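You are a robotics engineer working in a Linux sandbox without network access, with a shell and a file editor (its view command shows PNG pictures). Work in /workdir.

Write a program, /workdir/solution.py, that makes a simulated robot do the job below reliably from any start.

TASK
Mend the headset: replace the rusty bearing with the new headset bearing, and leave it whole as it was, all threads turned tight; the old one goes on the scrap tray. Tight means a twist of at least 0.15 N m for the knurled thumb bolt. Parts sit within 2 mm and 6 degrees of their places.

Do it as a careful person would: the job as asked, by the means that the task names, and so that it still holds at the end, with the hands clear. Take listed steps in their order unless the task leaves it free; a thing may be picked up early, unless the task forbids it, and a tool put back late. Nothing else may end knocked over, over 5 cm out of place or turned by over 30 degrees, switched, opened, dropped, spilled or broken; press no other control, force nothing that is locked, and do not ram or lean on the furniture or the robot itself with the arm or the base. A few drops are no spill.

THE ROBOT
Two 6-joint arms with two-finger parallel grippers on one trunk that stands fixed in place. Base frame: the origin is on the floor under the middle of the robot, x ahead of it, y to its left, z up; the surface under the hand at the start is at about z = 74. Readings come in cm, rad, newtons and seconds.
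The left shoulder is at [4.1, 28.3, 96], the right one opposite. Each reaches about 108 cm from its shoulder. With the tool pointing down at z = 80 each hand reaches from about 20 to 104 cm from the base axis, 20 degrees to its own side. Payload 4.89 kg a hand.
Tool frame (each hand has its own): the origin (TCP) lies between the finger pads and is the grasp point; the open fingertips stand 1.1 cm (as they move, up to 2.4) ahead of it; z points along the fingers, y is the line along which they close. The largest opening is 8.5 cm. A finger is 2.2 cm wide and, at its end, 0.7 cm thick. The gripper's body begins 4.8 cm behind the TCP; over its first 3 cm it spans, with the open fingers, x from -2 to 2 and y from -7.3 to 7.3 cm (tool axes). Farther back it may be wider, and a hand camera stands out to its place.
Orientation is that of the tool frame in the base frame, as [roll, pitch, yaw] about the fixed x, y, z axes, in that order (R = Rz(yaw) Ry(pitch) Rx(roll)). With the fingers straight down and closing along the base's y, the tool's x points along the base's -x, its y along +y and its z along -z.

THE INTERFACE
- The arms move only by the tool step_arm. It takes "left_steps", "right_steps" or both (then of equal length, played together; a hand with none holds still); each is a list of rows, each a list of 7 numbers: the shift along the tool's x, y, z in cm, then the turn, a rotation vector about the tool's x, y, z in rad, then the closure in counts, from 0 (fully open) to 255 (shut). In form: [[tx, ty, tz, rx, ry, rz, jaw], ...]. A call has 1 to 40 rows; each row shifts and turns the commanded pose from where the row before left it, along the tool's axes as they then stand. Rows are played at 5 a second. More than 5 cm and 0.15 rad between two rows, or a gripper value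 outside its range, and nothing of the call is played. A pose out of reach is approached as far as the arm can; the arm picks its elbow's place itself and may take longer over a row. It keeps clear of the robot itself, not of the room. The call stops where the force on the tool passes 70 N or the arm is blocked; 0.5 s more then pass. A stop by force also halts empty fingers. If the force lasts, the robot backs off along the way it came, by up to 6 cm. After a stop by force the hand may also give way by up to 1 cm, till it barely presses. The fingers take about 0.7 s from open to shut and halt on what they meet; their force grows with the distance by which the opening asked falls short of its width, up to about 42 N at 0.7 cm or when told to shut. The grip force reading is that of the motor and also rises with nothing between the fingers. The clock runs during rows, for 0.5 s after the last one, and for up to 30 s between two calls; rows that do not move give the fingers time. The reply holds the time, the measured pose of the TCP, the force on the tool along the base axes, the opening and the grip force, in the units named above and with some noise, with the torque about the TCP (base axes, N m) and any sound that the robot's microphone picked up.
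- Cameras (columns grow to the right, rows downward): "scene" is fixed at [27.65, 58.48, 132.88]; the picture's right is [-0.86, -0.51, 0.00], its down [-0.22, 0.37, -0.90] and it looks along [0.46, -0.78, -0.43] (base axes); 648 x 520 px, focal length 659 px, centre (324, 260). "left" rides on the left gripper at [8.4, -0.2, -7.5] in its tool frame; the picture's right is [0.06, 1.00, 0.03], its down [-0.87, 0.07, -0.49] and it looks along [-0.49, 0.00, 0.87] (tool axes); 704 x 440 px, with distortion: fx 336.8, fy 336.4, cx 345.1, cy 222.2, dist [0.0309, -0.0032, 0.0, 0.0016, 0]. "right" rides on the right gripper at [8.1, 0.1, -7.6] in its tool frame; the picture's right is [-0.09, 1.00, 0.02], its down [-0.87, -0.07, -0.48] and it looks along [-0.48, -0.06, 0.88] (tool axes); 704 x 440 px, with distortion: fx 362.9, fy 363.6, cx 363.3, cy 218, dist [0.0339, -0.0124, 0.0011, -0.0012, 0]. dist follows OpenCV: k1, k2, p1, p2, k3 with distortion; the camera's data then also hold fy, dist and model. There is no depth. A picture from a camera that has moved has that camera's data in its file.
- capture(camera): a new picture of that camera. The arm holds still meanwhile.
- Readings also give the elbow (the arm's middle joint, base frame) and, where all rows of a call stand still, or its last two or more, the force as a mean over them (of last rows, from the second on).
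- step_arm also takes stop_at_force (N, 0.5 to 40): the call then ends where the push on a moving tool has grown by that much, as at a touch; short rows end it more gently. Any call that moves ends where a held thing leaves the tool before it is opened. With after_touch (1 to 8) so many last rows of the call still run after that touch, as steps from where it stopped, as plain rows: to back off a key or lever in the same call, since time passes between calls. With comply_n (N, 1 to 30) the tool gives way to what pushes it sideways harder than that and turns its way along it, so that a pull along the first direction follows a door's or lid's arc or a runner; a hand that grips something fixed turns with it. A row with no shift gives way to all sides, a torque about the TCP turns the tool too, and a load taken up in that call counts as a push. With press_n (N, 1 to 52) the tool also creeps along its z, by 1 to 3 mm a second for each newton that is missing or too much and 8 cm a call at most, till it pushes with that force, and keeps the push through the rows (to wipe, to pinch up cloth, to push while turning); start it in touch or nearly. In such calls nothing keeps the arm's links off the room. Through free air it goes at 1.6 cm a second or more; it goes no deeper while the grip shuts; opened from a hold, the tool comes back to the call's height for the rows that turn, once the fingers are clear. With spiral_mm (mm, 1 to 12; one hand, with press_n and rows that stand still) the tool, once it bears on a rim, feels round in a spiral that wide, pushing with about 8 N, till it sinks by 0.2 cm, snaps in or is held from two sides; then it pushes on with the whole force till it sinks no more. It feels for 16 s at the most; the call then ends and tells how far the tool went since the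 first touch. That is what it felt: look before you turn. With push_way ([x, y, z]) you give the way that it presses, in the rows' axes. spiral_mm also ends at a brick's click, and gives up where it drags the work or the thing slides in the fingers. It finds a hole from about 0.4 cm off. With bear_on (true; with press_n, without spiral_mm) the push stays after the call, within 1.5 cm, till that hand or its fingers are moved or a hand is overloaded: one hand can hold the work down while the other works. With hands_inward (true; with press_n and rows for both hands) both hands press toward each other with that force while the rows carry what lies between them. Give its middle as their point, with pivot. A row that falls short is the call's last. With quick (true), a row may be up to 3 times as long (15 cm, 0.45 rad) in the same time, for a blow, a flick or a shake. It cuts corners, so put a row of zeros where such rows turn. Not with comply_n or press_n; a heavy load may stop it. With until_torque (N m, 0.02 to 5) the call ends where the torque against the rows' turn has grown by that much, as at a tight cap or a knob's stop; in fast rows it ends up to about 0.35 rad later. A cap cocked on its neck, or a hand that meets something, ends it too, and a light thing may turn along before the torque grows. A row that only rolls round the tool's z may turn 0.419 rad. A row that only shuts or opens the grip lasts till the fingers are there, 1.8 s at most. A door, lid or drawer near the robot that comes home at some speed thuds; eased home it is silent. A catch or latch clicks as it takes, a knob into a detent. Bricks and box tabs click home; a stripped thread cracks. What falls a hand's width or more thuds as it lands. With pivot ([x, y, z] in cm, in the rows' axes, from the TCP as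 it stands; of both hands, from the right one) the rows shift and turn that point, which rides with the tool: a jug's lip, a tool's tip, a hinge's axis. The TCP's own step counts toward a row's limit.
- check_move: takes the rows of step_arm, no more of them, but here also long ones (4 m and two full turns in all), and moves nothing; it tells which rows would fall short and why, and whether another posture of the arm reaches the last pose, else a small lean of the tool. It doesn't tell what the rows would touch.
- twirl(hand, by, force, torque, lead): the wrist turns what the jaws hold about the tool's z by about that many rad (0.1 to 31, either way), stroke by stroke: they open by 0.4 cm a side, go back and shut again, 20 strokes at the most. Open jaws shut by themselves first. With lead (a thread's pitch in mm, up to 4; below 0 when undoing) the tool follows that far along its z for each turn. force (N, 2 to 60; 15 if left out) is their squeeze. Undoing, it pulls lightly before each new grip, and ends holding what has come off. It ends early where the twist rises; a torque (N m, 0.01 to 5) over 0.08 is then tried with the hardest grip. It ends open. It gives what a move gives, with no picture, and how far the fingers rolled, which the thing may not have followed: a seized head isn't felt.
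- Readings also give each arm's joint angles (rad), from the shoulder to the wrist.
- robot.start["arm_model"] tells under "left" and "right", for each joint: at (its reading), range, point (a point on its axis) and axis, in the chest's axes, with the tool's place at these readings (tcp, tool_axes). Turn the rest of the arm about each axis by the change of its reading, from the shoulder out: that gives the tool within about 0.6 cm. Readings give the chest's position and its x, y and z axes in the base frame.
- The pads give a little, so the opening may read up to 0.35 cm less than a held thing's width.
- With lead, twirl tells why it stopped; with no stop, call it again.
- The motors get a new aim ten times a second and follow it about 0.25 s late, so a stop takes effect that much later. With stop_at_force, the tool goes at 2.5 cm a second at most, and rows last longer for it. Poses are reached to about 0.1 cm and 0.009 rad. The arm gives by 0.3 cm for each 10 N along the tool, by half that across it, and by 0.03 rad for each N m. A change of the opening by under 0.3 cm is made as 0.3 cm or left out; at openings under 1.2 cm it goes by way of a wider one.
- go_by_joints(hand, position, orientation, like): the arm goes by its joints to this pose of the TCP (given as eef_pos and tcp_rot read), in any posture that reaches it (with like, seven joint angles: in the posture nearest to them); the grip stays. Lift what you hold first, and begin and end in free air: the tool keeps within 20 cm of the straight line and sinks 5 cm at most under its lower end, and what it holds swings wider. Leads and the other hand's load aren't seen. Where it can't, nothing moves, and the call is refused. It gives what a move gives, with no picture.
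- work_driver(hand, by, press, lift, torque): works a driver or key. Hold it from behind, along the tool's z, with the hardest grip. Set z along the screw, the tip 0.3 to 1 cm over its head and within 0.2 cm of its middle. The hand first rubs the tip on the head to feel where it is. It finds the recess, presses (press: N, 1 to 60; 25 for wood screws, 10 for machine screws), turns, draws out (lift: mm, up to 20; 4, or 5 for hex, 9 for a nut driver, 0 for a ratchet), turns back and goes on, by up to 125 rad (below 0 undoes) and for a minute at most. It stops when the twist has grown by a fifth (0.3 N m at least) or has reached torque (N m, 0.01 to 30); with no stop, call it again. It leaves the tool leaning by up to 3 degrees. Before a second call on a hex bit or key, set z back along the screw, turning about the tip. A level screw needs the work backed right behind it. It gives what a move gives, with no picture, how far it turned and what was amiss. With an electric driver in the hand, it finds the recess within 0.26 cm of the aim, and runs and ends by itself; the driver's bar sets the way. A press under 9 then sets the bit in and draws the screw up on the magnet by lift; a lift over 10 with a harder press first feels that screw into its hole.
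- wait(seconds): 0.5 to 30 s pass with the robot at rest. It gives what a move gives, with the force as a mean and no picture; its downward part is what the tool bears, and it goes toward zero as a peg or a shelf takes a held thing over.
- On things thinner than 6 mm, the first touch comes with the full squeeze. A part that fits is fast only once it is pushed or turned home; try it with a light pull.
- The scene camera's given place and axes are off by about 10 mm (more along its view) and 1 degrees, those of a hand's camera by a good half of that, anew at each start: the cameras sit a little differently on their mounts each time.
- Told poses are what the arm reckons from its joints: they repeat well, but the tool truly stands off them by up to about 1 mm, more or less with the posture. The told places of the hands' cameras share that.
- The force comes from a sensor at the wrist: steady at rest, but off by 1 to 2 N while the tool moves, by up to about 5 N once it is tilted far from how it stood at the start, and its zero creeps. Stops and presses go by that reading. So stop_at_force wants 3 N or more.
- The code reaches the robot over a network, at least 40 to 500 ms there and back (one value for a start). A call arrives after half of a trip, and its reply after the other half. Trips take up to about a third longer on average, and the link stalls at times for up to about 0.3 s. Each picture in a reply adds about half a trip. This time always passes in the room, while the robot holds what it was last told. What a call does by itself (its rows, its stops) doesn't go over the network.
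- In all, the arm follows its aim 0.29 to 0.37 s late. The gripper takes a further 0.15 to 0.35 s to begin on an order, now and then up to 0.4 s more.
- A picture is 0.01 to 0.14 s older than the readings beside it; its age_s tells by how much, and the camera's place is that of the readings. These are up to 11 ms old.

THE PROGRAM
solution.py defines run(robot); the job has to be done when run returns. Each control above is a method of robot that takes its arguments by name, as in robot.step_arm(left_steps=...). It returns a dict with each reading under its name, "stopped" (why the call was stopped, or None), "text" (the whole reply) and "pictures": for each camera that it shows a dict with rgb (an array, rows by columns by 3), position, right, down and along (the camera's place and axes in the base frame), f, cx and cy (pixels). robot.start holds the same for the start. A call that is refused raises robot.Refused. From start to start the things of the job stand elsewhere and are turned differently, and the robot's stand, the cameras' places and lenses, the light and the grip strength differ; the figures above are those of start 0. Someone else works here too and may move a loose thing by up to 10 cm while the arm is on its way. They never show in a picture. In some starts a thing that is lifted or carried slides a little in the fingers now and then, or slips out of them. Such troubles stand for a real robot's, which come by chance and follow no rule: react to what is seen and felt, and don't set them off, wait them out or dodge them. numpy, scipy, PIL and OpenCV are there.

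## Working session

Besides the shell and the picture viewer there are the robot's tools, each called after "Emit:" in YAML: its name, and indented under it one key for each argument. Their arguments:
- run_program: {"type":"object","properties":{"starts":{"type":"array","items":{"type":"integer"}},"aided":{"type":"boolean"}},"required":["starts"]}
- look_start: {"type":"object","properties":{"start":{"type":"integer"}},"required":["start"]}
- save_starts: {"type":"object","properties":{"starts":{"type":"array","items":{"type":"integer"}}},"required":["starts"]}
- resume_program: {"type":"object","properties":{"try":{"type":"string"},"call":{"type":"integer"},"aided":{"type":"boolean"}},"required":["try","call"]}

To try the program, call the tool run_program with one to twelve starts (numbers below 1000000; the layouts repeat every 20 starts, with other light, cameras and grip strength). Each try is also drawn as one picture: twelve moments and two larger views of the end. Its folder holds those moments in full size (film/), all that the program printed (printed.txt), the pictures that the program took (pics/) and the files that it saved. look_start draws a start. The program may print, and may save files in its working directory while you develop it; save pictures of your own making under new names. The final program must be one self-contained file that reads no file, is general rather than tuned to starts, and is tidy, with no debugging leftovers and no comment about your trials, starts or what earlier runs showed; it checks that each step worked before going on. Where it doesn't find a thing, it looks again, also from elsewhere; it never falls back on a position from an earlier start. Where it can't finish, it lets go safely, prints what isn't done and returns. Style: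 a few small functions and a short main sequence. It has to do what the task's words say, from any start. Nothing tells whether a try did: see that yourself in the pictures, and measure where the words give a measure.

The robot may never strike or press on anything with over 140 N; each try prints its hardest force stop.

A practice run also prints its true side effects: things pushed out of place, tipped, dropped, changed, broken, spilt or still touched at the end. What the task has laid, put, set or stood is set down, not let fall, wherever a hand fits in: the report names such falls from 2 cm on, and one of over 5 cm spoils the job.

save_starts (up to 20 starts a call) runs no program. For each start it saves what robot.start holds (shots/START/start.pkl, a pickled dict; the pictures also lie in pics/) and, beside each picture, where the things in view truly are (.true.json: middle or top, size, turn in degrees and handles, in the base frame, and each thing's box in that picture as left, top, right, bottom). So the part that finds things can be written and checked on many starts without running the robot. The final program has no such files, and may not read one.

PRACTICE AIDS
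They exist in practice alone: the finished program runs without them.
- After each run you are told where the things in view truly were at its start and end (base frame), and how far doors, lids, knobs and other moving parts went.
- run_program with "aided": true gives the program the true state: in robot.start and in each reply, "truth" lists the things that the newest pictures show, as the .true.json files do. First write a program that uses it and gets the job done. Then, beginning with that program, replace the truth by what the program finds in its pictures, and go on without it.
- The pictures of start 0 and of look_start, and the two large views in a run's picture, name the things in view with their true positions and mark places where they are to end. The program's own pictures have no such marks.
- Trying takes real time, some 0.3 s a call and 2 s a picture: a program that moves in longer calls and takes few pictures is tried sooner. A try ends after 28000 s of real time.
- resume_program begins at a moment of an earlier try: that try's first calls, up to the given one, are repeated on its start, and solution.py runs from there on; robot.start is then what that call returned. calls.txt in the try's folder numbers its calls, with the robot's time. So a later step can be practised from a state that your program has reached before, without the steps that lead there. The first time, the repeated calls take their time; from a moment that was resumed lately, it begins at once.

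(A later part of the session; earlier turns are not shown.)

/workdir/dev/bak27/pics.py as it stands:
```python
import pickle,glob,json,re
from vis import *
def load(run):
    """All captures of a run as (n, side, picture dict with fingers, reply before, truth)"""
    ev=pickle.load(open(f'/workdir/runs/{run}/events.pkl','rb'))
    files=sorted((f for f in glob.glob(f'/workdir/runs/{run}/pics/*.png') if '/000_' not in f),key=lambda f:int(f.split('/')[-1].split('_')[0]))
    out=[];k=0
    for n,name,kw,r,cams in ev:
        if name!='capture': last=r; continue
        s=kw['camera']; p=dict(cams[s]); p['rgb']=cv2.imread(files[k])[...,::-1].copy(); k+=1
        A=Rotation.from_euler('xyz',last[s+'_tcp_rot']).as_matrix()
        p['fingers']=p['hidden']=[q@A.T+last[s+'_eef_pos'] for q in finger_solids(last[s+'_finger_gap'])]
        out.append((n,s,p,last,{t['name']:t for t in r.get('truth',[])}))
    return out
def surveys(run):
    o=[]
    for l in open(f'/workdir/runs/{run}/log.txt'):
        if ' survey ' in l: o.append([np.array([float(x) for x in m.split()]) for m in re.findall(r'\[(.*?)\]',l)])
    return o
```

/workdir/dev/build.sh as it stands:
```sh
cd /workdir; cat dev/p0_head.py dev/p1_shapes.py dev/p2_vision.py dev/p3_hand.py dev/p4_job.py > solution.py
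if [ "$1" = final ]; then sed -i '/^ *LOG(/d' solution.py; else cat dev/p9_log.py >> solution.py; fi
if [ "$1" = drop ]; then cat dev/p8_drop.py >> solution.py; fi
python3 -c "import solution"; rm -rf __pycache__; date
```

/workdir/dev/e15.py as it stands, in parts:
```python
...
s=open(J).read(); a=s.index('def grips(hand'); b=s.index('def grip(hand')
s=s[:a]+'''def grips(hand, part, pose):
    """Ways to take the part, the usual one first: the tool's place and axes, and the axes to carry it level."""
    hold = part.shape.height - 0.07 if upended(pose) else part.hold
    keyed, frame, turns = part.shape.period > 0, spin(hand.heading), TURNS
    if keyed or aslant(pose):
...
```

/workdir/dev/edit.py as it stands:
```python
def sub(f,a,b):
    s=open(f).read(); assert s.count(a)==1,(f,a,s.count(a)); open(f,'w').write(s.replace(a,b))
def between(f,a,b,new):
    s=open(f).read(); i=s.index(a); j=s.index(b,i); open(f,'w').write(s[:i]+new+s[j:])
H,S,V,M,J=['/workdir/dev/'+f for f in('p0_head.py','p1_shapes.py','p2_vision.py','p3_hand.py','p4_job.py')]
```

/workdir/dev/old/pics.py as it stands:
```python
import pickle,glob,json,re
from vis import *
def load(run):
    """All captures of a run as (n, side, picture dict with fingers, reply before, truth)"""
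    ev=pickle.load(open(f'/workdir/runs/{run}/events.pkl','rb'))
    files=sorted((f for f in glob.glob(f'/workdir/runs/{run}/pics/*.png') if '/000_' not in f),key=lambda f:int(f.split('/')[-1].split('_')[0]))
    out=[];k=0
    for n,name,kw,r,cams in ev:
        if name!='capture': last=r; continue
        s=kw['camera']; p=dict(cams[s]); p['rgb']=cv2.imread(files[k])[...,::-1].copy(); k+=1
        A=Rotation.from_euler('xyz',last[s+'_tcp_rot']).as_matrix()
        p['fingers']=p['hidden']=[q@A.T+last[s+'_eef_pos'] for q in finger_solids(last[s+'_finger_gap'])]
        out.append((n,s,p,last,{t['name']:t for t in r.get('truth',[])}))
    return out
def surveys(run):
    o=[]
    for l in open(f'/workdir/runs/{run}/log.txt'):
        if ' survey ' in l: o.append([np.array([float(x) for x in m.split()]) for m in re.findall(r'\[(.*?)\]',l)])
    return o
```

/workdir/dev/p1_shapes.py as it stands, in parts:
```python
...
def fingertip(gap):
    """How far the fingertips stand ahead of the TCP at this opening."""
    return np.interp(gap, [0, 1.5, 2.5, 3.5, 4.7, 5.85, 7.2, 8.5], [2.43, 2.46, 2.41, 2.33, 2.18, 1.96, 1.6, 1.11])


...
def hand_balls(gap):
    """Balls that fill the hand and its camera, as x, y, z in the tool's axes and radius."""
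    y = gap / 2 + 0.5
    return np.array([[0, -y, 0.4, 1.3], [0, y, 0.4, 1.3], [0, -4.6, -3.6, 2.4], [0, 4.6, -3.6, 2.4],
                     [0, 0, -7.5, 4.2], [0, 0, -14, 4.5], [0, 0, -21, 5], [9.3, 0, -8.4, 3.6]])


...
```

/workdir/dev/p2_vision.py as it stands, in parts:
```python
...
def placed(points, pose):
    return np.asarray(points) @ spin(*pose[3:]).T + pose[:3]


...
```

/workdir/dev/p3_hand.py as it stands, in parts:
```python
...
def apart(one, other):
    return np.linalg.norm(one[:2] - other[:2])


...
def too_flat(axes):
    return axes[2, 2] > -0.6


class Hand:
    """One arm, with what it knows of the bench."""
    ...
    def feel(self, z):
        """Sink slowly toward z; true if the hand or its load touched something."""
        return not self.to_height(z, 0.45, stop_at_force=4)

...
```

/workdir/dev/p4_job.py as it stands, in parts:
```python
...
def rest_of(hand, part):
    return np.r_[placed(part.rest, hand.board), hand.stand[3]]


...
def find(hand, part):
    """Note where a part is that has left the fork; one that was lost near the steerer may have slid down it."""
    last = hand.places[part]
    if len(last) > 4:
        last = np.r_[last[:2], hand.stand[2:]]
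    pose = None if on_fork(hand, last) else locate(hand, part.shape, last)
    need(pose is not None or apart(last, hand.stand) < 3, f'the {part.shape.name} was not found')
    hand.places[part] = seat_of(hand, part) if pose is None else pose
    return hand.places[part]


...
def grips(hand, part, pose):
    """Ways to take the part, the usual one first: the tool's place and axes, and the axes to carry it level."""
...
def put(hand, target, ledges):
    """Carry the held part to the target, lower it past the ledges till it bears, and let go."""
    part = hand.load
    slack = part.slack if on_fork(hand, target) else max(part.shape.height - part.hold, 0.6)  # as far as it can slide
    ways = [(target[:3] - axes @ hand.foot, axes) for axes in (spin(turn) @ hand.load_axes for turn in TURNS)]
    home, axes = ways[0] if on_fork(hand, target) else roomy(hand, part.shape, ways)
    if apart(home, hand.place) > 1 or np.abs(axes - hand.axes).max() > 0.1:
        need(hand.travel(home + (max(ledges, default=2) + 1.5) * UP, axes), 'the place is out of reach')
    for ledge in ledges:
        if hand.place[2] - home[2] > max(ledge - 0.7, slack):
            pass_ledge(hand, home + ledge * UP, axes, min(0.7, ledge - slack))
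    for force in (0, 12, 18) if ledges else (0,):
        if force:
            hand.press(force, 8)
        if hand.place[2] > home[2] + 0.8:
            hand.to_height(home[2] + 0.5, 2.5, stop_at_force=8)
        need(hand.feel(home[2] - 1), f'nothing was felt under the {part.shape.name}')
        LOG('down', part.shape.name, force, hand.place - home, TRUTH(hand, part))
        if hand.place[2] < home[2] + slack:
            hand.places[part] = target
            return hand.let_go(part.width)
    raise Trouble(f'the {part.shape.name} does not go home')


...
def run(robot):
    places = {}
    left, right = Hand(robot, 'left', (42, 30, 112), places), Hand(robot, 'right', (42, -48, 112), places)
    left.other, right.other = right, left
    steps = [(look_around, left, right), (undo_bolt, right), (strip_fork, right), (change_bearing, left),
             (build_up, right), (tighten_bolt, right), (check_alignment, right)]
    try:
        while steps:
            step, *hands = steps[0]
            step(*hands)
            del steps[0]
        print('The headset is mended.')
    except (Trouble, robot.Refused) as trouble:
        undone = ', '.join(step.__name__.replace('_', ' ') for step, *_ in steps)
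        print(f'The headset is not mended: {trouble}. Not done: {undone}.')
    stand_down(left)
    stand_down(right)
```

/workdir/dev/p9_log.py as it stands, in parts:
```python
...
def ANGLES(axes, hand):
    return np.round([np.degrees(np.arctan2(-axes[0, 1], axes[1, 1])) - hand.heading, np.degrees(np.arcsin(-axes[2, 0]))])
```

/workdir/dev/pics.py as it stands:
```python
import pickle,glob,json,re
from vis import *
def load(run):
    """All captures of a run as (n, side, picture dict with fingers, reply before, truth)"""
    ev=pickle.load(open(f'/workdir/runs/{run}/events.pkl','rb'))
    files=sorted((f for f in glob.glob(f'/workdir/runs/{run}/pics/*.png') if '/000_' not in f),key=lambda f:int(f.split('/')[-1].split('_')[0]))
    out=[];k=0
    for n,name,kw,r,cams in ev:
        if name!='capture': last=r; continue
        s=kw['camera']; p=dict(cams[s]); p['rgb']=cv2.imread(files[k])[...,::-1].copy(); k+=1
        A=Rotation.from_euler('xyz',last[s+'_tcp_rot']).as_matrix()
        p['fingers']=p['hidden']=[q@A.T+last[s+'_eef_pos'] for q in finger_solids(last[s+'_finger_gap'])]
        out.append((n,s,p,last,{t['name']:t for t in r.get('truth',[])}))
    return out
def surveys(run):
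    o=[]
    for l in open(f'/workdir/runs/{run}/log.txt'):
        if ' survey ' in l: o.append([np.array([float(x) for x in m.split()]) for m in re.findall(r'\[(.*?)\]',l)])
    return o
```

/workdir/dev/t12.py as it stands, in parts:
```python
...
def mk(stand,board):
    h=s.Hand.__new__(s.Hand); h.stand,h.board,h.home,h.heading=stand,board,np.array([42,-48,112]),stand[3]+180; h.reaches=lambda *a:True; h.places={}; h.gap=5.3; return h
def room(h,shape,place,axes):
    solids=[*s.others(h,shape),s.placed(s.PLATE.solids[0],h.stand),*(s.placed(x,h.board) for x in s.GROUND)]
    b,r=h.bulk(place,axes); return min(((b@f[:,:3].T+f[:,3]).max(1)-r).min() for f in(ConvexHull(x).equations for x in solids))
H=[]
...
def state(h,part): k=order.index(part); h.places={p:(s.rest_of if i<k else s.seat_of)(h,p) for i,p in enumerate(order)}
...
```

View /workdir/runs/029_start187/film.png

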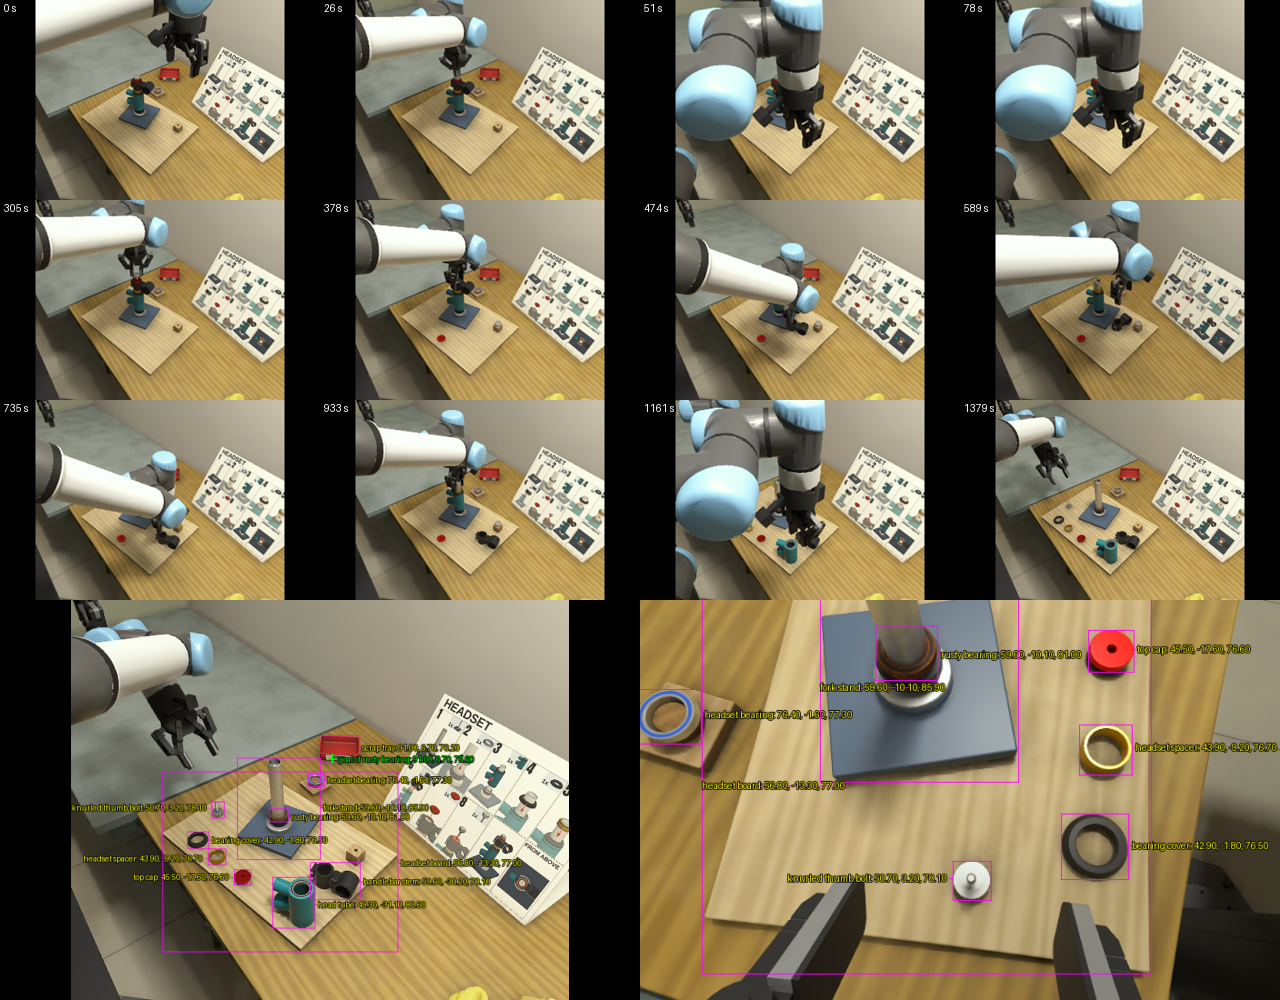

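```bash
cd /workdir/dev && mkdir -p bak29 && cp p*.py bak29/ && python3 - <<'E'
from edit import *
sub(J,"Hand(robot, 'left', (42, 30, 112), places)","Hand(robot, 'left', (42, 44, 112), places)")
sub(J,"hand.feel(home[2] - 1), f'nothing","hand.feel(home[2] - 2), f'nothing")
sub(J,"""    last = hand.places[part]
    if len(last) > 4:
        last = np.r_[last[:2], hand.stand[2:]]
""","""    last, rest = hand.places[part], rest_of(hand, part)
    if apart(last, rest) < 1:
        last = rest
    elif len(last) > 4:
        last = np.r_[last[:2], hand.stand[2:]]
""")
sub(S,"""    y = gap / 2 + 0.5
    return np.array([[0, -y, 0.4, 1.3], [0, y, 0.4, 1.3], [0, -4.6, -3.6, 2.4], [0, 4.6, -3.6, 2.4],
                     [0, 0, -7.5, 4.2], [0, 0, -14, 4.5], [0, 0, -21, 5], [9.3, 0, -8.4, 3.6]])
""","""    y, z = gap / 2 + 0.5, fingertip(gap) - 0.5
    finger = np.array([[-0.7, y, z, 0.35], [0.7, y, z, 0.35], [0, y, 0.4, 1.3], [0, 4.6, -3.6, 2.4]])
    body = [[0, 0, -7.5, 4.2], [0, 0, -14, 4.5], [0, 0, -21, 5], [9.3, 0, -8.4, 3.6]]
    return np.vstack([finger, finger * [1, -1, 1, 1], body])
""")
E
grep -n "hand_balls" p*.py; cd .. && bash dev/build.sh && cat dev/t12.py | head -40
```

```text
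p1_shapes.py:64:def hand_balls(gap):
p3_hand.py:107:        balls = hand_balls(self.gap)
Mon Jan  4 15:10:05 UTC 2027
import sys,glob,re,types; sys.path.insert(0,'/workdir'); sys.dont_write_bytecode=True
import solution as s, numpy as np
from pics import surveys
from scipy.spatial import ConvexHull
def mk(stand,board):
    h=s.Hand.__new__(s.Hand); h.stand,h.board,h.home,h.heading=stand,board,np.array([42,-48,112]),stand[3]+180; h.reaches=lambda *a:True; h.places={}; h.gap=5.3; return h
def room(h,shape,place,axes):
    solids=[*s.others(h,shape),s.placed(s.PLATE.solids[0],h.stand),*(s.placed(x,h.board) for x in s.GROUND)]
    b,r=h.bulk(place,axes); return min(((b@f[:,:3].T+f[:,3]).max(1)-r).min() for f in(ConvexHull(x).equations for x in solids))
H=[]
for d in sorted(glob.glob('/workdir/runs/02[23]*')):
    board=np.array([float(x) for x in re.search(r'\[(.*?)\]',[l for l in open(d+'/log.txt') if ' board ' in l][-1])[1].split()])
    H.append(mk(surveys(d.split('/')[-1])[0][1],board))
order=[s.THUMB_BOLT,*s.STACK]
def state(h,part): k=order.index(part); h.places={p:(s.rest_of if i<k else s.seat_of)(h,p) for i,p in enumerate(order)}
if __name__=='__main__':
  for part in(s.BAR_STEM,s.HEAD_TUBE):
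    o=[]
    for h in H: state(h,part); p,a,_=next(s.grips(h,part,s.rest_of(h,part))); o.append(room(h,part.shape,p,a))
    print(part.shape.name,'room at rest',np.round(sorted(o)[:5],2))
    rng=np.random.default_rng(0)
    for lo,hi in((4.5,6),(6,8),(8,10),(10,13)):
        c=[0,0,0]
        while sum(c)<50:
            h=H[rng.integers(len(H))]; state(h,part); rest=s.rest_of(h,part); d=rest[:2]-h.stand[:2]; a=np.arctan2(d[1],d[0])+rng.normal()*.5; r=rng.uniform(lo,hi)
            pose=h.stand+[r*np.cos(a),r*np.sin(a),0,rng.normal()*30]; pose[2]-=s.altitude(h,pose)
            if min(np.linalg.norm(s.placed(x,pose)[:,:2]-h.stand[:2],axis=1).min() for x in part.shape.solids)<2.4: continue
            try: p,ax,la=s.roomy(h,part.shape,s.grips(h,part,pose)); c[int(not any(np.allclose(p,q[0]) and np.allclose(ax,q[1]) for q,_ in zip(s.grips(h,part,pose),range(20))))]+=1
            except s.Trouble: c[2]+=1
        print(' ',lo,hi,'usual/rim/none',c)
  h=mk(np.array([46.9,-20.9,74.4,-105]),np.array([45.5,-22,74.4,-88])); state(h,s.BAR_STEM); pose=np.array([41.95,-18.65,75.68,-86])
  print([(int(s.ANGLES(a,h)[0]),int(s.ANGLES(a,h)[1]),round(float(room(h,s.STEM,p,a)),1)) for p,a,_ in s.grips(h,s.BAR_STEM,pose) if room(h,s.STEM,p,a)>-.1])
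```

```bash
cd /workdir/dev && cat > t23.py <<'E'
from t12 import *
for part in order:
    o=[];o2=[]
    for h in H:
        for full in (0,1):
            state(h,part if not full else s.HEAD_TUBE)
            if full: h.places[s.HEAD_TUBE]=s.rest_of(h,s.HEAD_TUBE)
            h.gap=part.width+1.4; p,a,_=next(s.grips(h,part,s.rest_of(h,part))); (o2 if full else o).append(room(h,part.shape,p,a))
    print(part.shape.name,np.round(sorted(o)[:3],2),np.round(sorted(o2)[:3],2))
h=H[0]; h.heading=-22; h.home=np.array([42,44,112]); state(h,s.HEAD_TUBE); h.places[s.HEAD_TUBE]=s.rest_of(h,s.HEAD_TUBE)
for z,xy in((0.8,(19,14)),(-1.2,(22,18)),(0,(0,12))):
    h.gap=5.5; p,a,_=next(s.grips(h,s.NEW_BEARING,h.stand+[*xy,z,0])); print('bearing',z,room(h,s.BEARING,p,a))
h=mk(np.array([52.8,-23.35,75.37,-77.34]),np.array([50.89,-25.11,75.37,-93.93])); state(h,s.THUMB_BOLT); h.gap=3.9
pose=np.array([59.93,-50.6,74.45,23.73,71])
print([(int(s.ANGLES(a,h)[0]),int(s.ANGLES(a,h)[1]),round(float(room(h,s.BOLT,p,a)),2)) for p,a,_ in s.grips(h,s.THUMB_BOLT,pose) if not s.too_flat(a)])
for t,z in((71,.28),(90,1.25)):
  pose=np.r_[s.placed(s.FREE_SPOT,h.board)+[0,0,z],23,t]
  print([(int(s.ANGLES(a,h)[0]),int(s.ANGLES(a,h)[1]),round(float(room(h,s.BOLT,p,a)),2),s.too_flat(l)) for p,a,l in s.grips(h,s.THUMB_BOLT,pose) if not s.too_flat(a)])
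E
python3 t23.py
```

```text
thumb bolt [0.48 0.48 0.48] [0.48 0.48 0.48]
top cap [0.54 1.01 1.01] [-0.55 -0.54 -0.19]
stem [0.85 0.86 0.87] [-0.13 -0.02  0.2 ]
spacer [0.49 0.49 0.49] [0.49 0.49 0.49]
bearing cover [0.5 0.5 0.5] [0.5 0.5 0.5]
head tube [4.49 4.49 4.49] [4.49 4.49 4.49]
bearing 0.8 0.4208653343363493
bearing -1.2 -1.5791346656636507
bearing 0 -0.37913466566364784
[(-79, -43, -1.0), (-79, -32, -0.66), (-259, 32, -0.66), (-266, 29, -1.29), (-252, 29, -0.06), (-79, 0, -0.5), (-259, 0, -0.5), (-266, -1, -1.26), (-252, -1, 0.07), (-79, 29, -0.49), (-259, -29, -0.49), (-266, -28, -1.06), (-252, -28, 0.08)]
[(-80, -43, 0.2, np.False_), (-80, -32, 0.54, np.False_), (-260, 32, 0.54, np.False_), (-266, 29, -0.21, np.False_), (-253, 29, -0.21, np.False_), (-80, 0, 0.7, np.True_), (-260, 0, 0.7, np.True_), (-266, -1, -0.08, np.True_), (-253, -1, -0.08, np.True_), (-80, 29, 0.71, np.True_), (-260, -29, 0.71, np.True_), (-266, -28, -0.07, np.True_), (-253, -28, -0.07, np.True_)]
[(-80, -51, 0.09, np.False_), (-260, 51, -2.09, np.False_), (-80, -19, 0.38, np.True_), (-260, 19, 0.38, np.True_), (-260, 18, -0.43, np.True_), (-260, 18, -0.43, np.True_), (-80, 10, 0.83, np.True_), (-260, -10, 0.83, np.True_), (-260, -9, -0.0, np.True_), (-260, -9, -0.0, np.True_)]
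```

Emit:
run_program:
  starts: [220,221,222,223,224,225,226,227,228,229,230,231]

```text
start 220: the program ran to its end; ended at 1267 s after 425 calls; force stops 0; side effects: none; picture: runs/030_start220/film.png
truly, at the start (base frame, cm): headset bearing middle [82.9, 2.2, 77.0], turned 86.0 degrees; head tube middle [63.3, -5.4, 85.1], turned -105.0 degrees; bearing cover middle [62.9, -7.0, 90.0], turned -105.0 degrees; headset spacer middle [62.9, -7.1, 91.1], turned -105.0 degrees; handlebar stem middle [62.4, -9.1, 93.7], turned -105.0 degrees; top cap middle [62.9, -7.1, 95.6], turned -105.0 degrees; knurled thumb bolt middle [62.9, -7.0, 95.8], turned -105.0 degrees; scrap tray middle [95.1, 8.3, 75.9], turned -115.0 degrees; fork stand middle [62.9, -7.0, 85.6], turned -105.0 degrees
truly, at the end (base frame, cm): headset bearing middle [62.9, -7.1, 80.8], turned 84.0 degrees; head tube middle [63.4, -5.4, 85.1], turned -106.0 degrees; handlebar stem middle [62.3, -9.1, 93.7], turned -106.0 degrees; rusty bearing middle [95.9, 8.0, 75.4], turned -105.0 degrees; scrap tray middle [95.1, 8.3, 75.9], turned -115.0 degrees; yellow cycling jersey middle [64.1, -67.5, 78.1], its own corners (two of the hem, then the upper outer ends) [[66.1, -73.6, 74.8], [61.8, -68.3, 74.8], [66.0, -57.0, 74.8], [68.2, -65.3, 74.7]], the middle of its top edge [66.4, -66.1, 82.3], 17% lying open
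The headset is mended.

start 221: the program ran to its end; ended at 2819 s after 756 calls; force stops 0; side effects: none; picture: runs/030_start221/film.png
truly, at the start (base frame, cm): headset bearing middle [74.0, -9.9, 75.5], turned 89.0 degrees; head tube middle [52.5, -21.7, 83.6], turned -77.0 degrees; bearing cover middle [52.8, -23.3, 88.5], turned -77.0 degrees; headset spacer middle [52.8, -23.3, 89.6], turned -77.0 degrees; handlebar stem middle [53.3, -25.4, 92.2], turned -77.0 degrees; top cap middle [52.8, -23.3, 94.1], turned -77.0 degrees; knurled thumb bolt middle [52.8, -23.3, 94.3], turned -77.0 degrees; scrap tray middle [95.2, -7.1, 74.4], turned -178.0 degrees
truly, at the end (base frame, cm): headset bearing middle [52.8, -23.3, 79.3], turned 89.0 degrees; head tube middle [52.4, -21.7, 83.6], turned -78.0 degrees; bearing cover middle [52.9, -23.3, 88.5], turned -140.0 degrees; headset spacer middle [52.8, -23.3, 89.6], turned -77.0 degrees; handlebar stem middle [53.3, -25.4, 92.2], turned -77.0 degrees; top cap middle [52.8, -23.3, 94.1], turned -77.0 degrees; knurled thumb bolt middle [52.8, -23.3, 94.3], turned 106.0 degrees; rusty bearing middle [95.2, -7.2, 73.9], turned -78.0 degrees; scrap tray middle [95.2, -7.2, 74.4], turned -178.0 degrees; fork stand middle [52.8, -23.3, 84.1], turned -77.0 degrees
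The headset is mended.

start 222: the program ran to its end; ended at 1409 s after 401 calls; force stops 0; side effects: none; picture: runs/030_start222/film.png
truly, at the start (base frame, cm): headset bearing middle [80.9, 5.5, 77.1], turned 95.0 degrees; head tube middle [64.5, -8.1, 85.1], turned -91.0 degrees; bearing cover middle [64.5, -9.8, 90.1], turned -91.0 degrees; headset spacer middle [64.5, -9.8, 91.1], turned -91.0 degrees; handlebar stem middle [64.5, -12.0, 93.7], turned -91.0 degrees; top cap middle [64.5, -9.8, 95.7], turned -91.0 degrees; knurled thumb bolt middle [64.5, -9.8, 95.8], turned -91.0 degrees; scrap tray middle [96.4, 9.8, 76.0], turned -161.0 degrees; fork stand middle [64.5, -9.8, 85.7], turned -91.0 degrees; headset board middle [60.8, -8.7, 76.8], turned -84.0 degrees
truly, at the end (base frame, cm): headset bearing middle [64.5, -9.8, 80.8], turned 95.0 degrees; head tube middle [64.6, -8.1, 85.1], turned -91.0 degrees; bearing cover middle [64.5, -9.7, 90.1], turned -91.0 degrees; headset spacer middle [64.5, -9.7, 91.1], turned -91.0 degrees; handlebar stem middle [64.5, -11.9, 93.7], turned -91.0 degrees; top cap middle [64.5, -9.7, 95.7], turned -92.0 degrees; knurled thumb bolt middle [64.5, -9.8, 95.8], turned 39.0 degrees; rusty bearing middle [96.2, 10.0, 75.4], turned -90.0 degrees; scrap tray middle [96.4, 9.8, 76.0], turned -161.0 degrees
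The headset is mended.

start 223: the program ran to its end; ended at 1363 s after 397 calls; force stops 0; side effects: none; picture: runs/030_start223/film.png
truly, at the start (base frame, cm): headset bearing middle [76.1, 0.6, 76.4], turned 95.0 degrees; head tube middle [60.7, -10.5, 84.5], turned -85.0 degrees; bearing cover middle [60.9, -12.1, 89.4], turned -85.0 degrees; headset spacer middle [60.9, -12.1, 90.5], turned -85.0 degrees; handlebar stem middle [61.1, -14.3, 93.1], turned -85.0 degrees; top cap middle [60.9, -12.1, 95.0], turned -85.0 degrees; knurled thumb bolt middle [60.9, -12.1, 95.2], turned -85.0 degrees; scrap tray middle [79.9, 16.0, 75.3], turned 110.0 degrees; fork stand middle [60.9, -12.1, 85.0], turned -85.0 degrees
truly, at the end (base frame, cm): headset bearing middle [60.9, -12.1, 80.2], turned 93.0 degrees; head tube middle [60.8, -10.4, 84.5], turned -85.0 degrees; bearing cover middle [60.9, -12.1, 89.4], turned -85.0 degrees; handlebar stem middle [61.1, -14.2, 93.1], turned -85.0 degrees; top cap middle [60.9, -12.1, 95.0], turned -84.0 degrees; knurled thumb bolt middle [60.9, -12.1, 95.2], turned 98.0 degrees; rusty bearing middle [79.7, 16.0, 74.8], turned -84.0 degrees; scrap tray middle [79.9, 16.0, 75.3], turned 110.0 degrees
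The headset is mended.

start 224: the program ran to its end; ended at 1271 s after 424 calls; force stops 0; side effects: none; picture: runs/030_start224/film.png
truly, at the start (base frame, cm): headset bearing middle [72.0, 3.9, 76.8], turned 88.0 degrees; head tube middle [51.2, -9.0, 84.9], turned -109.0 degrees; bearing cover middle [50.7, -10.6, 89.8], turned -109.0 degrees; headset spacer middle [50.7, -10.6, 90.9], turned -109.0 degrees; handlebar stem middle [50.0, -12.6, 93.5], turned -109.0 degrees; top cap middle [50.7, -10.6, 95.4], turned -109.0 degrees; knurled thumb bolt middle [50.7, -10.6, 95.6], turned -109.0 degrees; scrap tray middle [85.4, 4.8, 75.8], turned -132.0 degrees; fork stand middle [50.7, -10.6, 85.5], turned -109.0 degrees
truly, at the end (base frame, cm): headset bearing middle [50.7, -10.5, 80.6], turned 88.0 degrees; head tube middle [51.3, -8.9, 84.9], turned -109.0 degrees; bearing cover middle [50.7, -10.5, 89.8], turned -109.0 degrees; headset spacer middle [50.7, -10.5, 90.9], turned -109.0 degrees; handlebar stem middle [50.0, -12.5, 93.5], turned -110.0 degrees; top cap middle [50.7, -10.5, 95.4], turned -105.0 degrees; knurled thumb bolt middle [50.7, -10.5, 95.6], turned 73.0 degrees; rusty bearing middle [85.8, 4.1, 75.2], turned -109.0 degrees; scrap tray middle [85.4, 4.8, 75.8], turned -132.0 degrees; yellow cycling jersey middle [56.0, -66.5, 78.0], its own corners (two of the hem, then the upper outer ends) [[58.3, -72.6, 74.6], [53.7, -67.4, 74.6], [57.4, -55.9, 74.6], [60.0, -64.2, 74.6]], the middle of its top edge [58.2, -65.0, 82.1], 17% lying open
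The headset is mended.

start 225: the program ran to its end; ended at 2583 s after 563 calls; force stops 0; side effects: none; picture: runs/030_start225/film.png
truly, at the start (base frame, cm): headset bearing middle [76.9, 3.6, 76.8], turned 87.0 degrees; head tube middle [56.7, -5.8, 84.9], turned -79.0 degrees; bearing cover middle [57.0, -7.5, 89.9], turned -79.0 degrees; headset spacer middle [57.0, -7.5, 90.9], turned -79.0 degrees; handlebar stem middle [57.4, -9.6, 93.5], turned -79.0 degrees; top cap middle [57.0, -7.5, 95.5], turned -79.0 degrees; knurled thumb bolt middle [57.0, -7.5, 95.6], turned -79.0 degrees; scrap tray middle [88.4, 8.1, 75.8], turned 150.0 degrees
truly, at the end (base frame, cm): headset bearing middle [57.1, -7.5, 80.6], turned 92.0 degrees; head tube middle [45.1, -28.0, 77.8], turned -17.0 degrees; headset spacer middle [43.9, -1.7, 76.3], turned -79.0 degrees; handlebar stem middle [54.0, -25.8, 77.7], turned -79.0 degrees; top cap middle [43.4, -10.2, 76.2], turned -60.0 degrees; knurled thumb bolt middle [62.2, -25.6, 78.2], turned -77.0 degrees; rusty bearing middle [88.4, 8.1, 75.2], turned -96.0 degrees; scrap tray middle [88.4, 8.1, 75.8], turned 150.0 degrees; yellow cycling jersey middle [59.7, -66.5, 78.0], its own corners (two of the hem, then the upper outer ends) [[61.9, -72.6, 74.6], [57.4, -67.4, 74.6], [61.3, -56.0, 74.6], [63.8, -64.3, 74.6]], the middle of its top edge [62.0, -65.1, 82.2], 17% lying open
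The headset is not mended: the head tube was not found. Not done: build up, tighten bolt, check alignment.

start 226: the program ran to its end; ended at 1258 s after 413 calls; force stops 0; side effects: none; picture: runs/030_start226/film.png
truly, at the start (base frame, cm): headset bearing middle [79.0, -1.5, 76.0], turned 93.0 degrees; head tube middle [60.8, -8.9, 84.1], turned -92.0 degrees; bearing cover middle [60.8, -10.6, 89.0], turned -92.0 degrees; headset spacer middle [60.8, -10.6, 90.1], turned -92.0 degrees; handlebar stem middle [60.7, -12.7, 92.7], turned -92.0 degrees; top cap middle [60.8, -10.6, 94.6], turned -92.0 degrees; knurled thumb bolt middle [60.8, -10.6, 94.8], turned -92.0 degrees; scrap tray middle [91.6, 12.5, 75.0], turned -124.0 degrees; fork stand middle [60.8, -10.6, 84.7], turned -92.0 degrees
truly, at the end (base frame, cm): headset bearing middle [60.8, -10.6, 79.8], turned 93.0 degrees; head tube middle [60.9, -8.9, 84.1], turned -92.0 degrees; bearing cover middle [60.8, -10.5, 89.0], turned -92.0 degrees; headset spacer middle [60.7, -10.6, 90.1], turned -93.0 degrees; handlebar stem middle [60.7, -12.7, 92.7], turned -92.0 degrees; rusty bearing middle [91.6, 12.5, 74.4], turned -92.0 degrees; scrap tray middle [91.6, 12.5, 75.0], turned -124.0 degrees
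The headset is mended.

start 227: the program ran to its end; ended at 1205 s after 418 calls; force stops 0; side effects: none; picture: runs/030_start227/film.png
truly, at the start (base frame, cm): headset bearing middle [76.4, -1.6, 75.7], turned 90.0 degrees; head tube middle [58.9, -8.6, 83.8], turned -64.0 degrees; bearing cover middle [59.6, -10.1, 88.7], turned -64.0 degrees; headset spacer middle [59.6, -10.1, 89.8], turned -64.0 degrees; handlebar stem middle [60.6, -12.0, 92.4], turned -64.0 degrees; top cap middle [59.6, -10.1, 94.3], turned -64.0 degrees; knurled thumb bolt middle [59.6, -10.1, 94.5], turned -64.0 degrees; scrap tray middle [91.0, 6.7, 74.6], turned -42.0 degrees; fork stand middle [59.6, -10.1, 84.3], turned -64.0 degrees; headset leaflet middle [93.9, -39.0, 86.6], turned -93.0 degrees
truly, at the end (base frame, cm): headset bearing middle [59.6, -10.2, 79.5], turned 104.0 degrees; head tube middle [58.9, -8.6, 83.8], turned -65.0 degrees; handlebar stem middle [60.5, -12.0, 92.4], turned -64.0 degrees; rusty bearing middle [91.2, 6.4, 74.1], turned -65.0 degrees; scrap tray middle [91.0, 6.6, 74.6], turned -42.0 degrees
The headset is mended.

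start 228: the program ran to its end; ended at 1417 s after 451 calls; force stops 0; side effects: none; picture: runs/030_start228/film.png
truly, at the start (base frame, cm): headset bearing middle [76.8, 8.1, 76.7], turned 91.0 degrees; head tube middle [60.7, -3.2, 84.7], turned -97.0 degrees; bearing cover middle [60.5, -4.8, 89.7], turned -97.0 degrees; headset spacer middle [60.5, -4.8, 90.7], turned -97.0 degrees; handlebar stem middle [60.2, -6.9, 93.3], turned -97.0 degrees; top cap middle [60.5, -4.8, 95.3], turned -97.0 degrees; knurled thumb bolt middle [60.5, -4.8, 95.4], turned -97.0 degrees; scrap tray middle [89.2, 10.6, 75.6], turned 165.0 degrees; fork stand middle [60.5, -4.8, 85.3], turned -97.0 degrees
truly, at the end (base frame, cm): headset bearing middle [60.5, -4.8, 80.4], turned 87.0 degrees; head tube middle [60.7, -3.1, 84.7], turned -97.0 degrees; rusty bearing middle [89.1, 10.6, 75.0], turned -98.0 degrees; scrap tray middle [89.2, 10.6, 75.6], turned 165.0 degrees; yellow cycling jersey middle [64.6, -63.1, 77.8], its own corners (two of the hem, then the upper outer ends) [[67.2, -69.0, 74.4], [62.4, -64.1, 74.4], [65.5, -52.5, 74.4], [68.5, -60.6, 74.4]], the middle of its top edge [66.8, -61.4, 82.0], 17% lying open
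The headset is mended.

start 229: the program ran to its end; ended at 1290 s after 411 calls; force stops 0; side effects: none; picture: runs/030_start229/film.png
truly, at the start (base frame, cm): headset bearing middle [72.0, 10.9, 77.3], turned 90.0 degrees; head tube middle [54.8, -2.4, 85.3], turned -106.0 degrees; bearing cover middle [54.3, -4.0, 90.3], turned -106.0 degrees; headset spacer middle [54.3, -4.0, 91.3], turned -106.0 degrees; handlebar stem middle [53.7, -6.1, 93.9], turned -106.0 degrees; top cap middle [54.3, -4.1, 95.9], turned -106.0 degrees; knurled thumb bolt middle [54.3, -4.0, 96.0], turned -106.0 degrees; scrap tray middle [86.3, 14.6, 76.2], turned -135.0 degrees; headset leaflet middle [80.0, -18.8, 88.2], turned -87.0 degrees; fork stand middle [54.3, -4.0, 85.9], turned -106.0 degrees
truly, at the end (base frame, cm): headset bearing middle [54.4, -4.0, 81.0], turned 89.0 degrees; head tube middle [54.9, -2.4, 85.3], turned -107.0 degrees; bearing cover middle [54.4, -4.0, 90.3], turned -107.0 degrees; headset spacer middle [54.4, -4.0, 91.3], turned -107.0 degrees; handlebar stem middle [53.8, -6.1, 93.9], turned -105.0 degrees; top cap middle [54.4, -4.0, 95.9], turned -107.0 degrees; knurled thumb bolt middle [54.3, -4.0, 96.0], turned -101.0 degrees; rusty bearing middle [86.3, 14.4, 75.6], turned -106.0 degrees; scrap tray middle [86.3, 14.6, 76.2], turned -135.0 degrees; yellow cycling jersey middle [58.5, -60.0, 78.4], its own corners (two of the hem, then the upper outer ends) [[61.0, -66.0, 75.0], [56.3, -60.9, 75.0], [59.6, -49.4, 75.0], [62.4, -57.5, 75.0]], the middle of its top edge [60.6, -58.4, 82.6], 17% lying open
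The headset is mended.

start 230: the program ran to its end; ended at 1311 s after 433 calls; force stops 0; side effects: none; picture: runs/030_start230/film.png
truly, at the start (base frame, cm): headset bearing middle [87.7, 0.6, 76.0], turned 88.0 degrees; head tube middle [69.6, -9.2, 84.1], turned -74.0 degrees; bearing cover middle [70.0, -10.8, 89.1], turned -74.0 degrees; headset spacer middle [70.0, -10.8, 90.1], turned -74.0 degrees; handlebar stem middle [70.6, -12.8, 92.7], turned -74.0 degrees; top cap middle [70.0, -10.8, 94.7], turned -74.0 degrees; knurled thumb bolt middle [70.0, -10.8, 94.8], turned -74.0 degrees; scrap tray middle [98.4, 9.7, 75.0], turned 92.0 degrees
truly, at the end (base frame, cm): headset bearing middle [70.0, -10.8, 79.8], turned 87.0 degrees; head tube middle [69.6, -9.2, 84.1], turned -74.0 degrees; handlebar stem middle [70.6, -12.9, 92.7], turned -74.0 degrees; rusty bearing middle [98.3, 9.7, 74.4], turned -73.0 degrees; scrap tray middle [98.4, 9.7, 75.0], turned 92.0 degrees
The headset is mended.

start 231: the program ran to its end; ended at 1294 s after 469 calls; force stops 0; side effects: none; picture: runs/030_start231/film.png
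truly, at the start (base frame, cm): headset bearing middle [82.1, 10.8, 77.3], turned 97.0 degrees; head tube middle [65.0, -6.8, 85.4], turned -66.0 degrees; bearing cover middle [65.7, -8.3, 90.3], turned -66.0 degrees; headset spacer middle [65.7, -8.3, 91.4], turned -66.0 degrees; handlebar stem middle [66.6, -10.3, 94.0], turned -66.0 degrees; top cap middle [65.7, -8.3, 95.9], turned -66.0 degrees; knurled thumb bolt middle [65.7, -8.3, 96.1], turned -66.0 degrees; scrap tray middle [91.3, 11.8, 76.2], turned 116.0 degrees; fork stand middle [65.7, -8.3, 85.9], turned -66.0 degrees
truly, at the end (base frame, cm): headset bearing middle [65.7, -8.3, 81.1], turned 96.0 degrees; head tube middle [65.1, -6.8, 85.4], turned -67.0 degrees; bearing cover middle [65.7, -8.2, 90.3], turned -67.0 degrees; headset spacer middle [65.7, -8.2, 91.4], turned -67.0 degrees; handlebar stem middle [66.6, -10.2, 94.0], turned -66.0 degrees; top cap middle [65.7, -8.2, 95.9], turned -65.0 degrees; knurled thumb bolt middle [65.7, -8.3, 96.1], turned 115.0 degrees; rusty bearing middle [91.3, 11.9, 75.7], turned -66.0 degrees; scrap tray middle [91.3, 11.8, 76.2], turned 116.0 degrees
The headset is mended.
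```

```bash
cd /workdir; for d in runs/030_*; do echo "== $d"; grep "TROUBLE" $d/log.txt | cut -c1-140 | head -12; done; sed -n '/down new bearing/,$p' runs/030_start225/log.txt | cut -c1-220 | head -20
```

```text
== runs/030_start220
284 TROUBLE the spacer was not gripped 
== runs/030_start221
96 TROUBLE the stem slipped out of the hand 
152 TROUBLE the bearing cover slipped out of the hand 
192 TROUBLE the bearing cover is not held straight 
238 TROUBLE the bearing cover is not held straight 
346 TROUBLE the head tube was not gripped 
395 TROUBLE the head tube was not found 
444 TROUBLE the head tube was not found 
488 TROUBLE the head tube was not found 
532 TROUBLE the head tube was not found 
551 TROUBLE the head tube slipped out of the hand 
== runs/030_start222
== runs/030_start223
== runs/030_start224
306 TROUBLE the fingers do not get round the stem 
== runs/030_start225
79 TROUBLE the top cap slipped out of the hand 
163 TROUBLE the head tube slipped out of the hand 
285 TROUBLE the head tube slipped out of the hand 
343 TROUBLE the head tube was not found 
392 TROUBLE the head tube was not found 
431 TROUBLE the head tube was not found 
471 TROUBLE the head tube was not found 
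519 TROUBLE the head tube was not found 
558 TROUBLE the head tube was not found 
== runs/030_start226
== runs/030_start227
== runs/030_start228
113 TROUBLE the spacer slipped out of the hand 
146 TROUBLE the bearing cover slipped out of the hand 
== runs/030_start229
== runs/030_start230
== runs/030_start231
367 TROUBLE the thumb bolt was not gripped 
268 down new bearing 0 [ 0.04  0.02 -0.05] 
276 see 2.50 head tube [ 43.66 -25.96  75.62 -78.96   0.92] 
281 grip head tube [-0. -0.] [-0.01 -0.04  0.05]
282 hold head tube [-0.01  0.02 10.28] 4.79
285 TROUBLE the head tube slipped out of the hand 
287 follow [-0.    0.03  0.   -0.13] 0.92
291 see 2.50 head tube [  44.29  -25.12   75.62 -211.74    0.23] [  45.6   -30.1    75.62 -124.05    0.21] 
294 see 24 head tube [  46.83  -29.3    75.62 -111.38    0.54] [  46.83  -29.3    75.62 -111.38    0.54] 
298 see 2.50 head tube [  46.21  -29.91   75.62 -118.74    0.26] [  44.32  -30.46   75.62 -148.02    0.2 ] 
303 see 2.50 head tube [ 47.52 -29.59  75.62  35.36   0.22] [  44.42  -30.55   75.62 -145.42    0.2 ] 
306 see 24 head tube [  57.28   -4.59   75.62 -167.25    0.48] [  57.26   -5.16   76.9  -167.62    0.5 ] 
308 see 24 head tube [ 47.78 -26.65  75.62 -19.09   0.52] [ 47.78 -26.65  75.62 -19.09   0.52] 
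312 see 2.50 head tube [ 47.03 -27.49  75.62  81.88   0.34] [ 54.54 -20.89  74.42 -78.42   0.  ] 
317 see 2.50 head tube [ 47.   -27.5   75.62  82.22   0.32] [ 54.31 -20.34  74.42 -74.79   0.  ] 
320 see 24 head tube [ 47.71 -27.64  75.62  73.39   0.53] [ 47.71 -27.64  75.62  73.39   0.53] 
324 see 2.50 head tube [ 47.85 -29.23  75.62  35.71   0.27] [  53.22  -23.12   75.62 -248.68    0.02] 
329 see 2.50 head tube [ 47.8  -29.23  75.62  35.72   0.26] [ 53.7  -33.21  74.42  86.32   0.  ] 
332 see 24 head tube [ 59.47  -7.26  75.62 -96.65   0.44] [ 53.42  -8.76  76.9  -62.64   0.33] 
334 see 24 head tube [ 42.56 -26.03  75.62  91.57   0.54] [ 42.56 -26.03  75.62  91.57   0.54] 
338 see 2.50 head tube [  44.28  -25.08   75.62 -213.34    0.23] [  45.32  -30.08   75.62 -127.56    0.28] 
```

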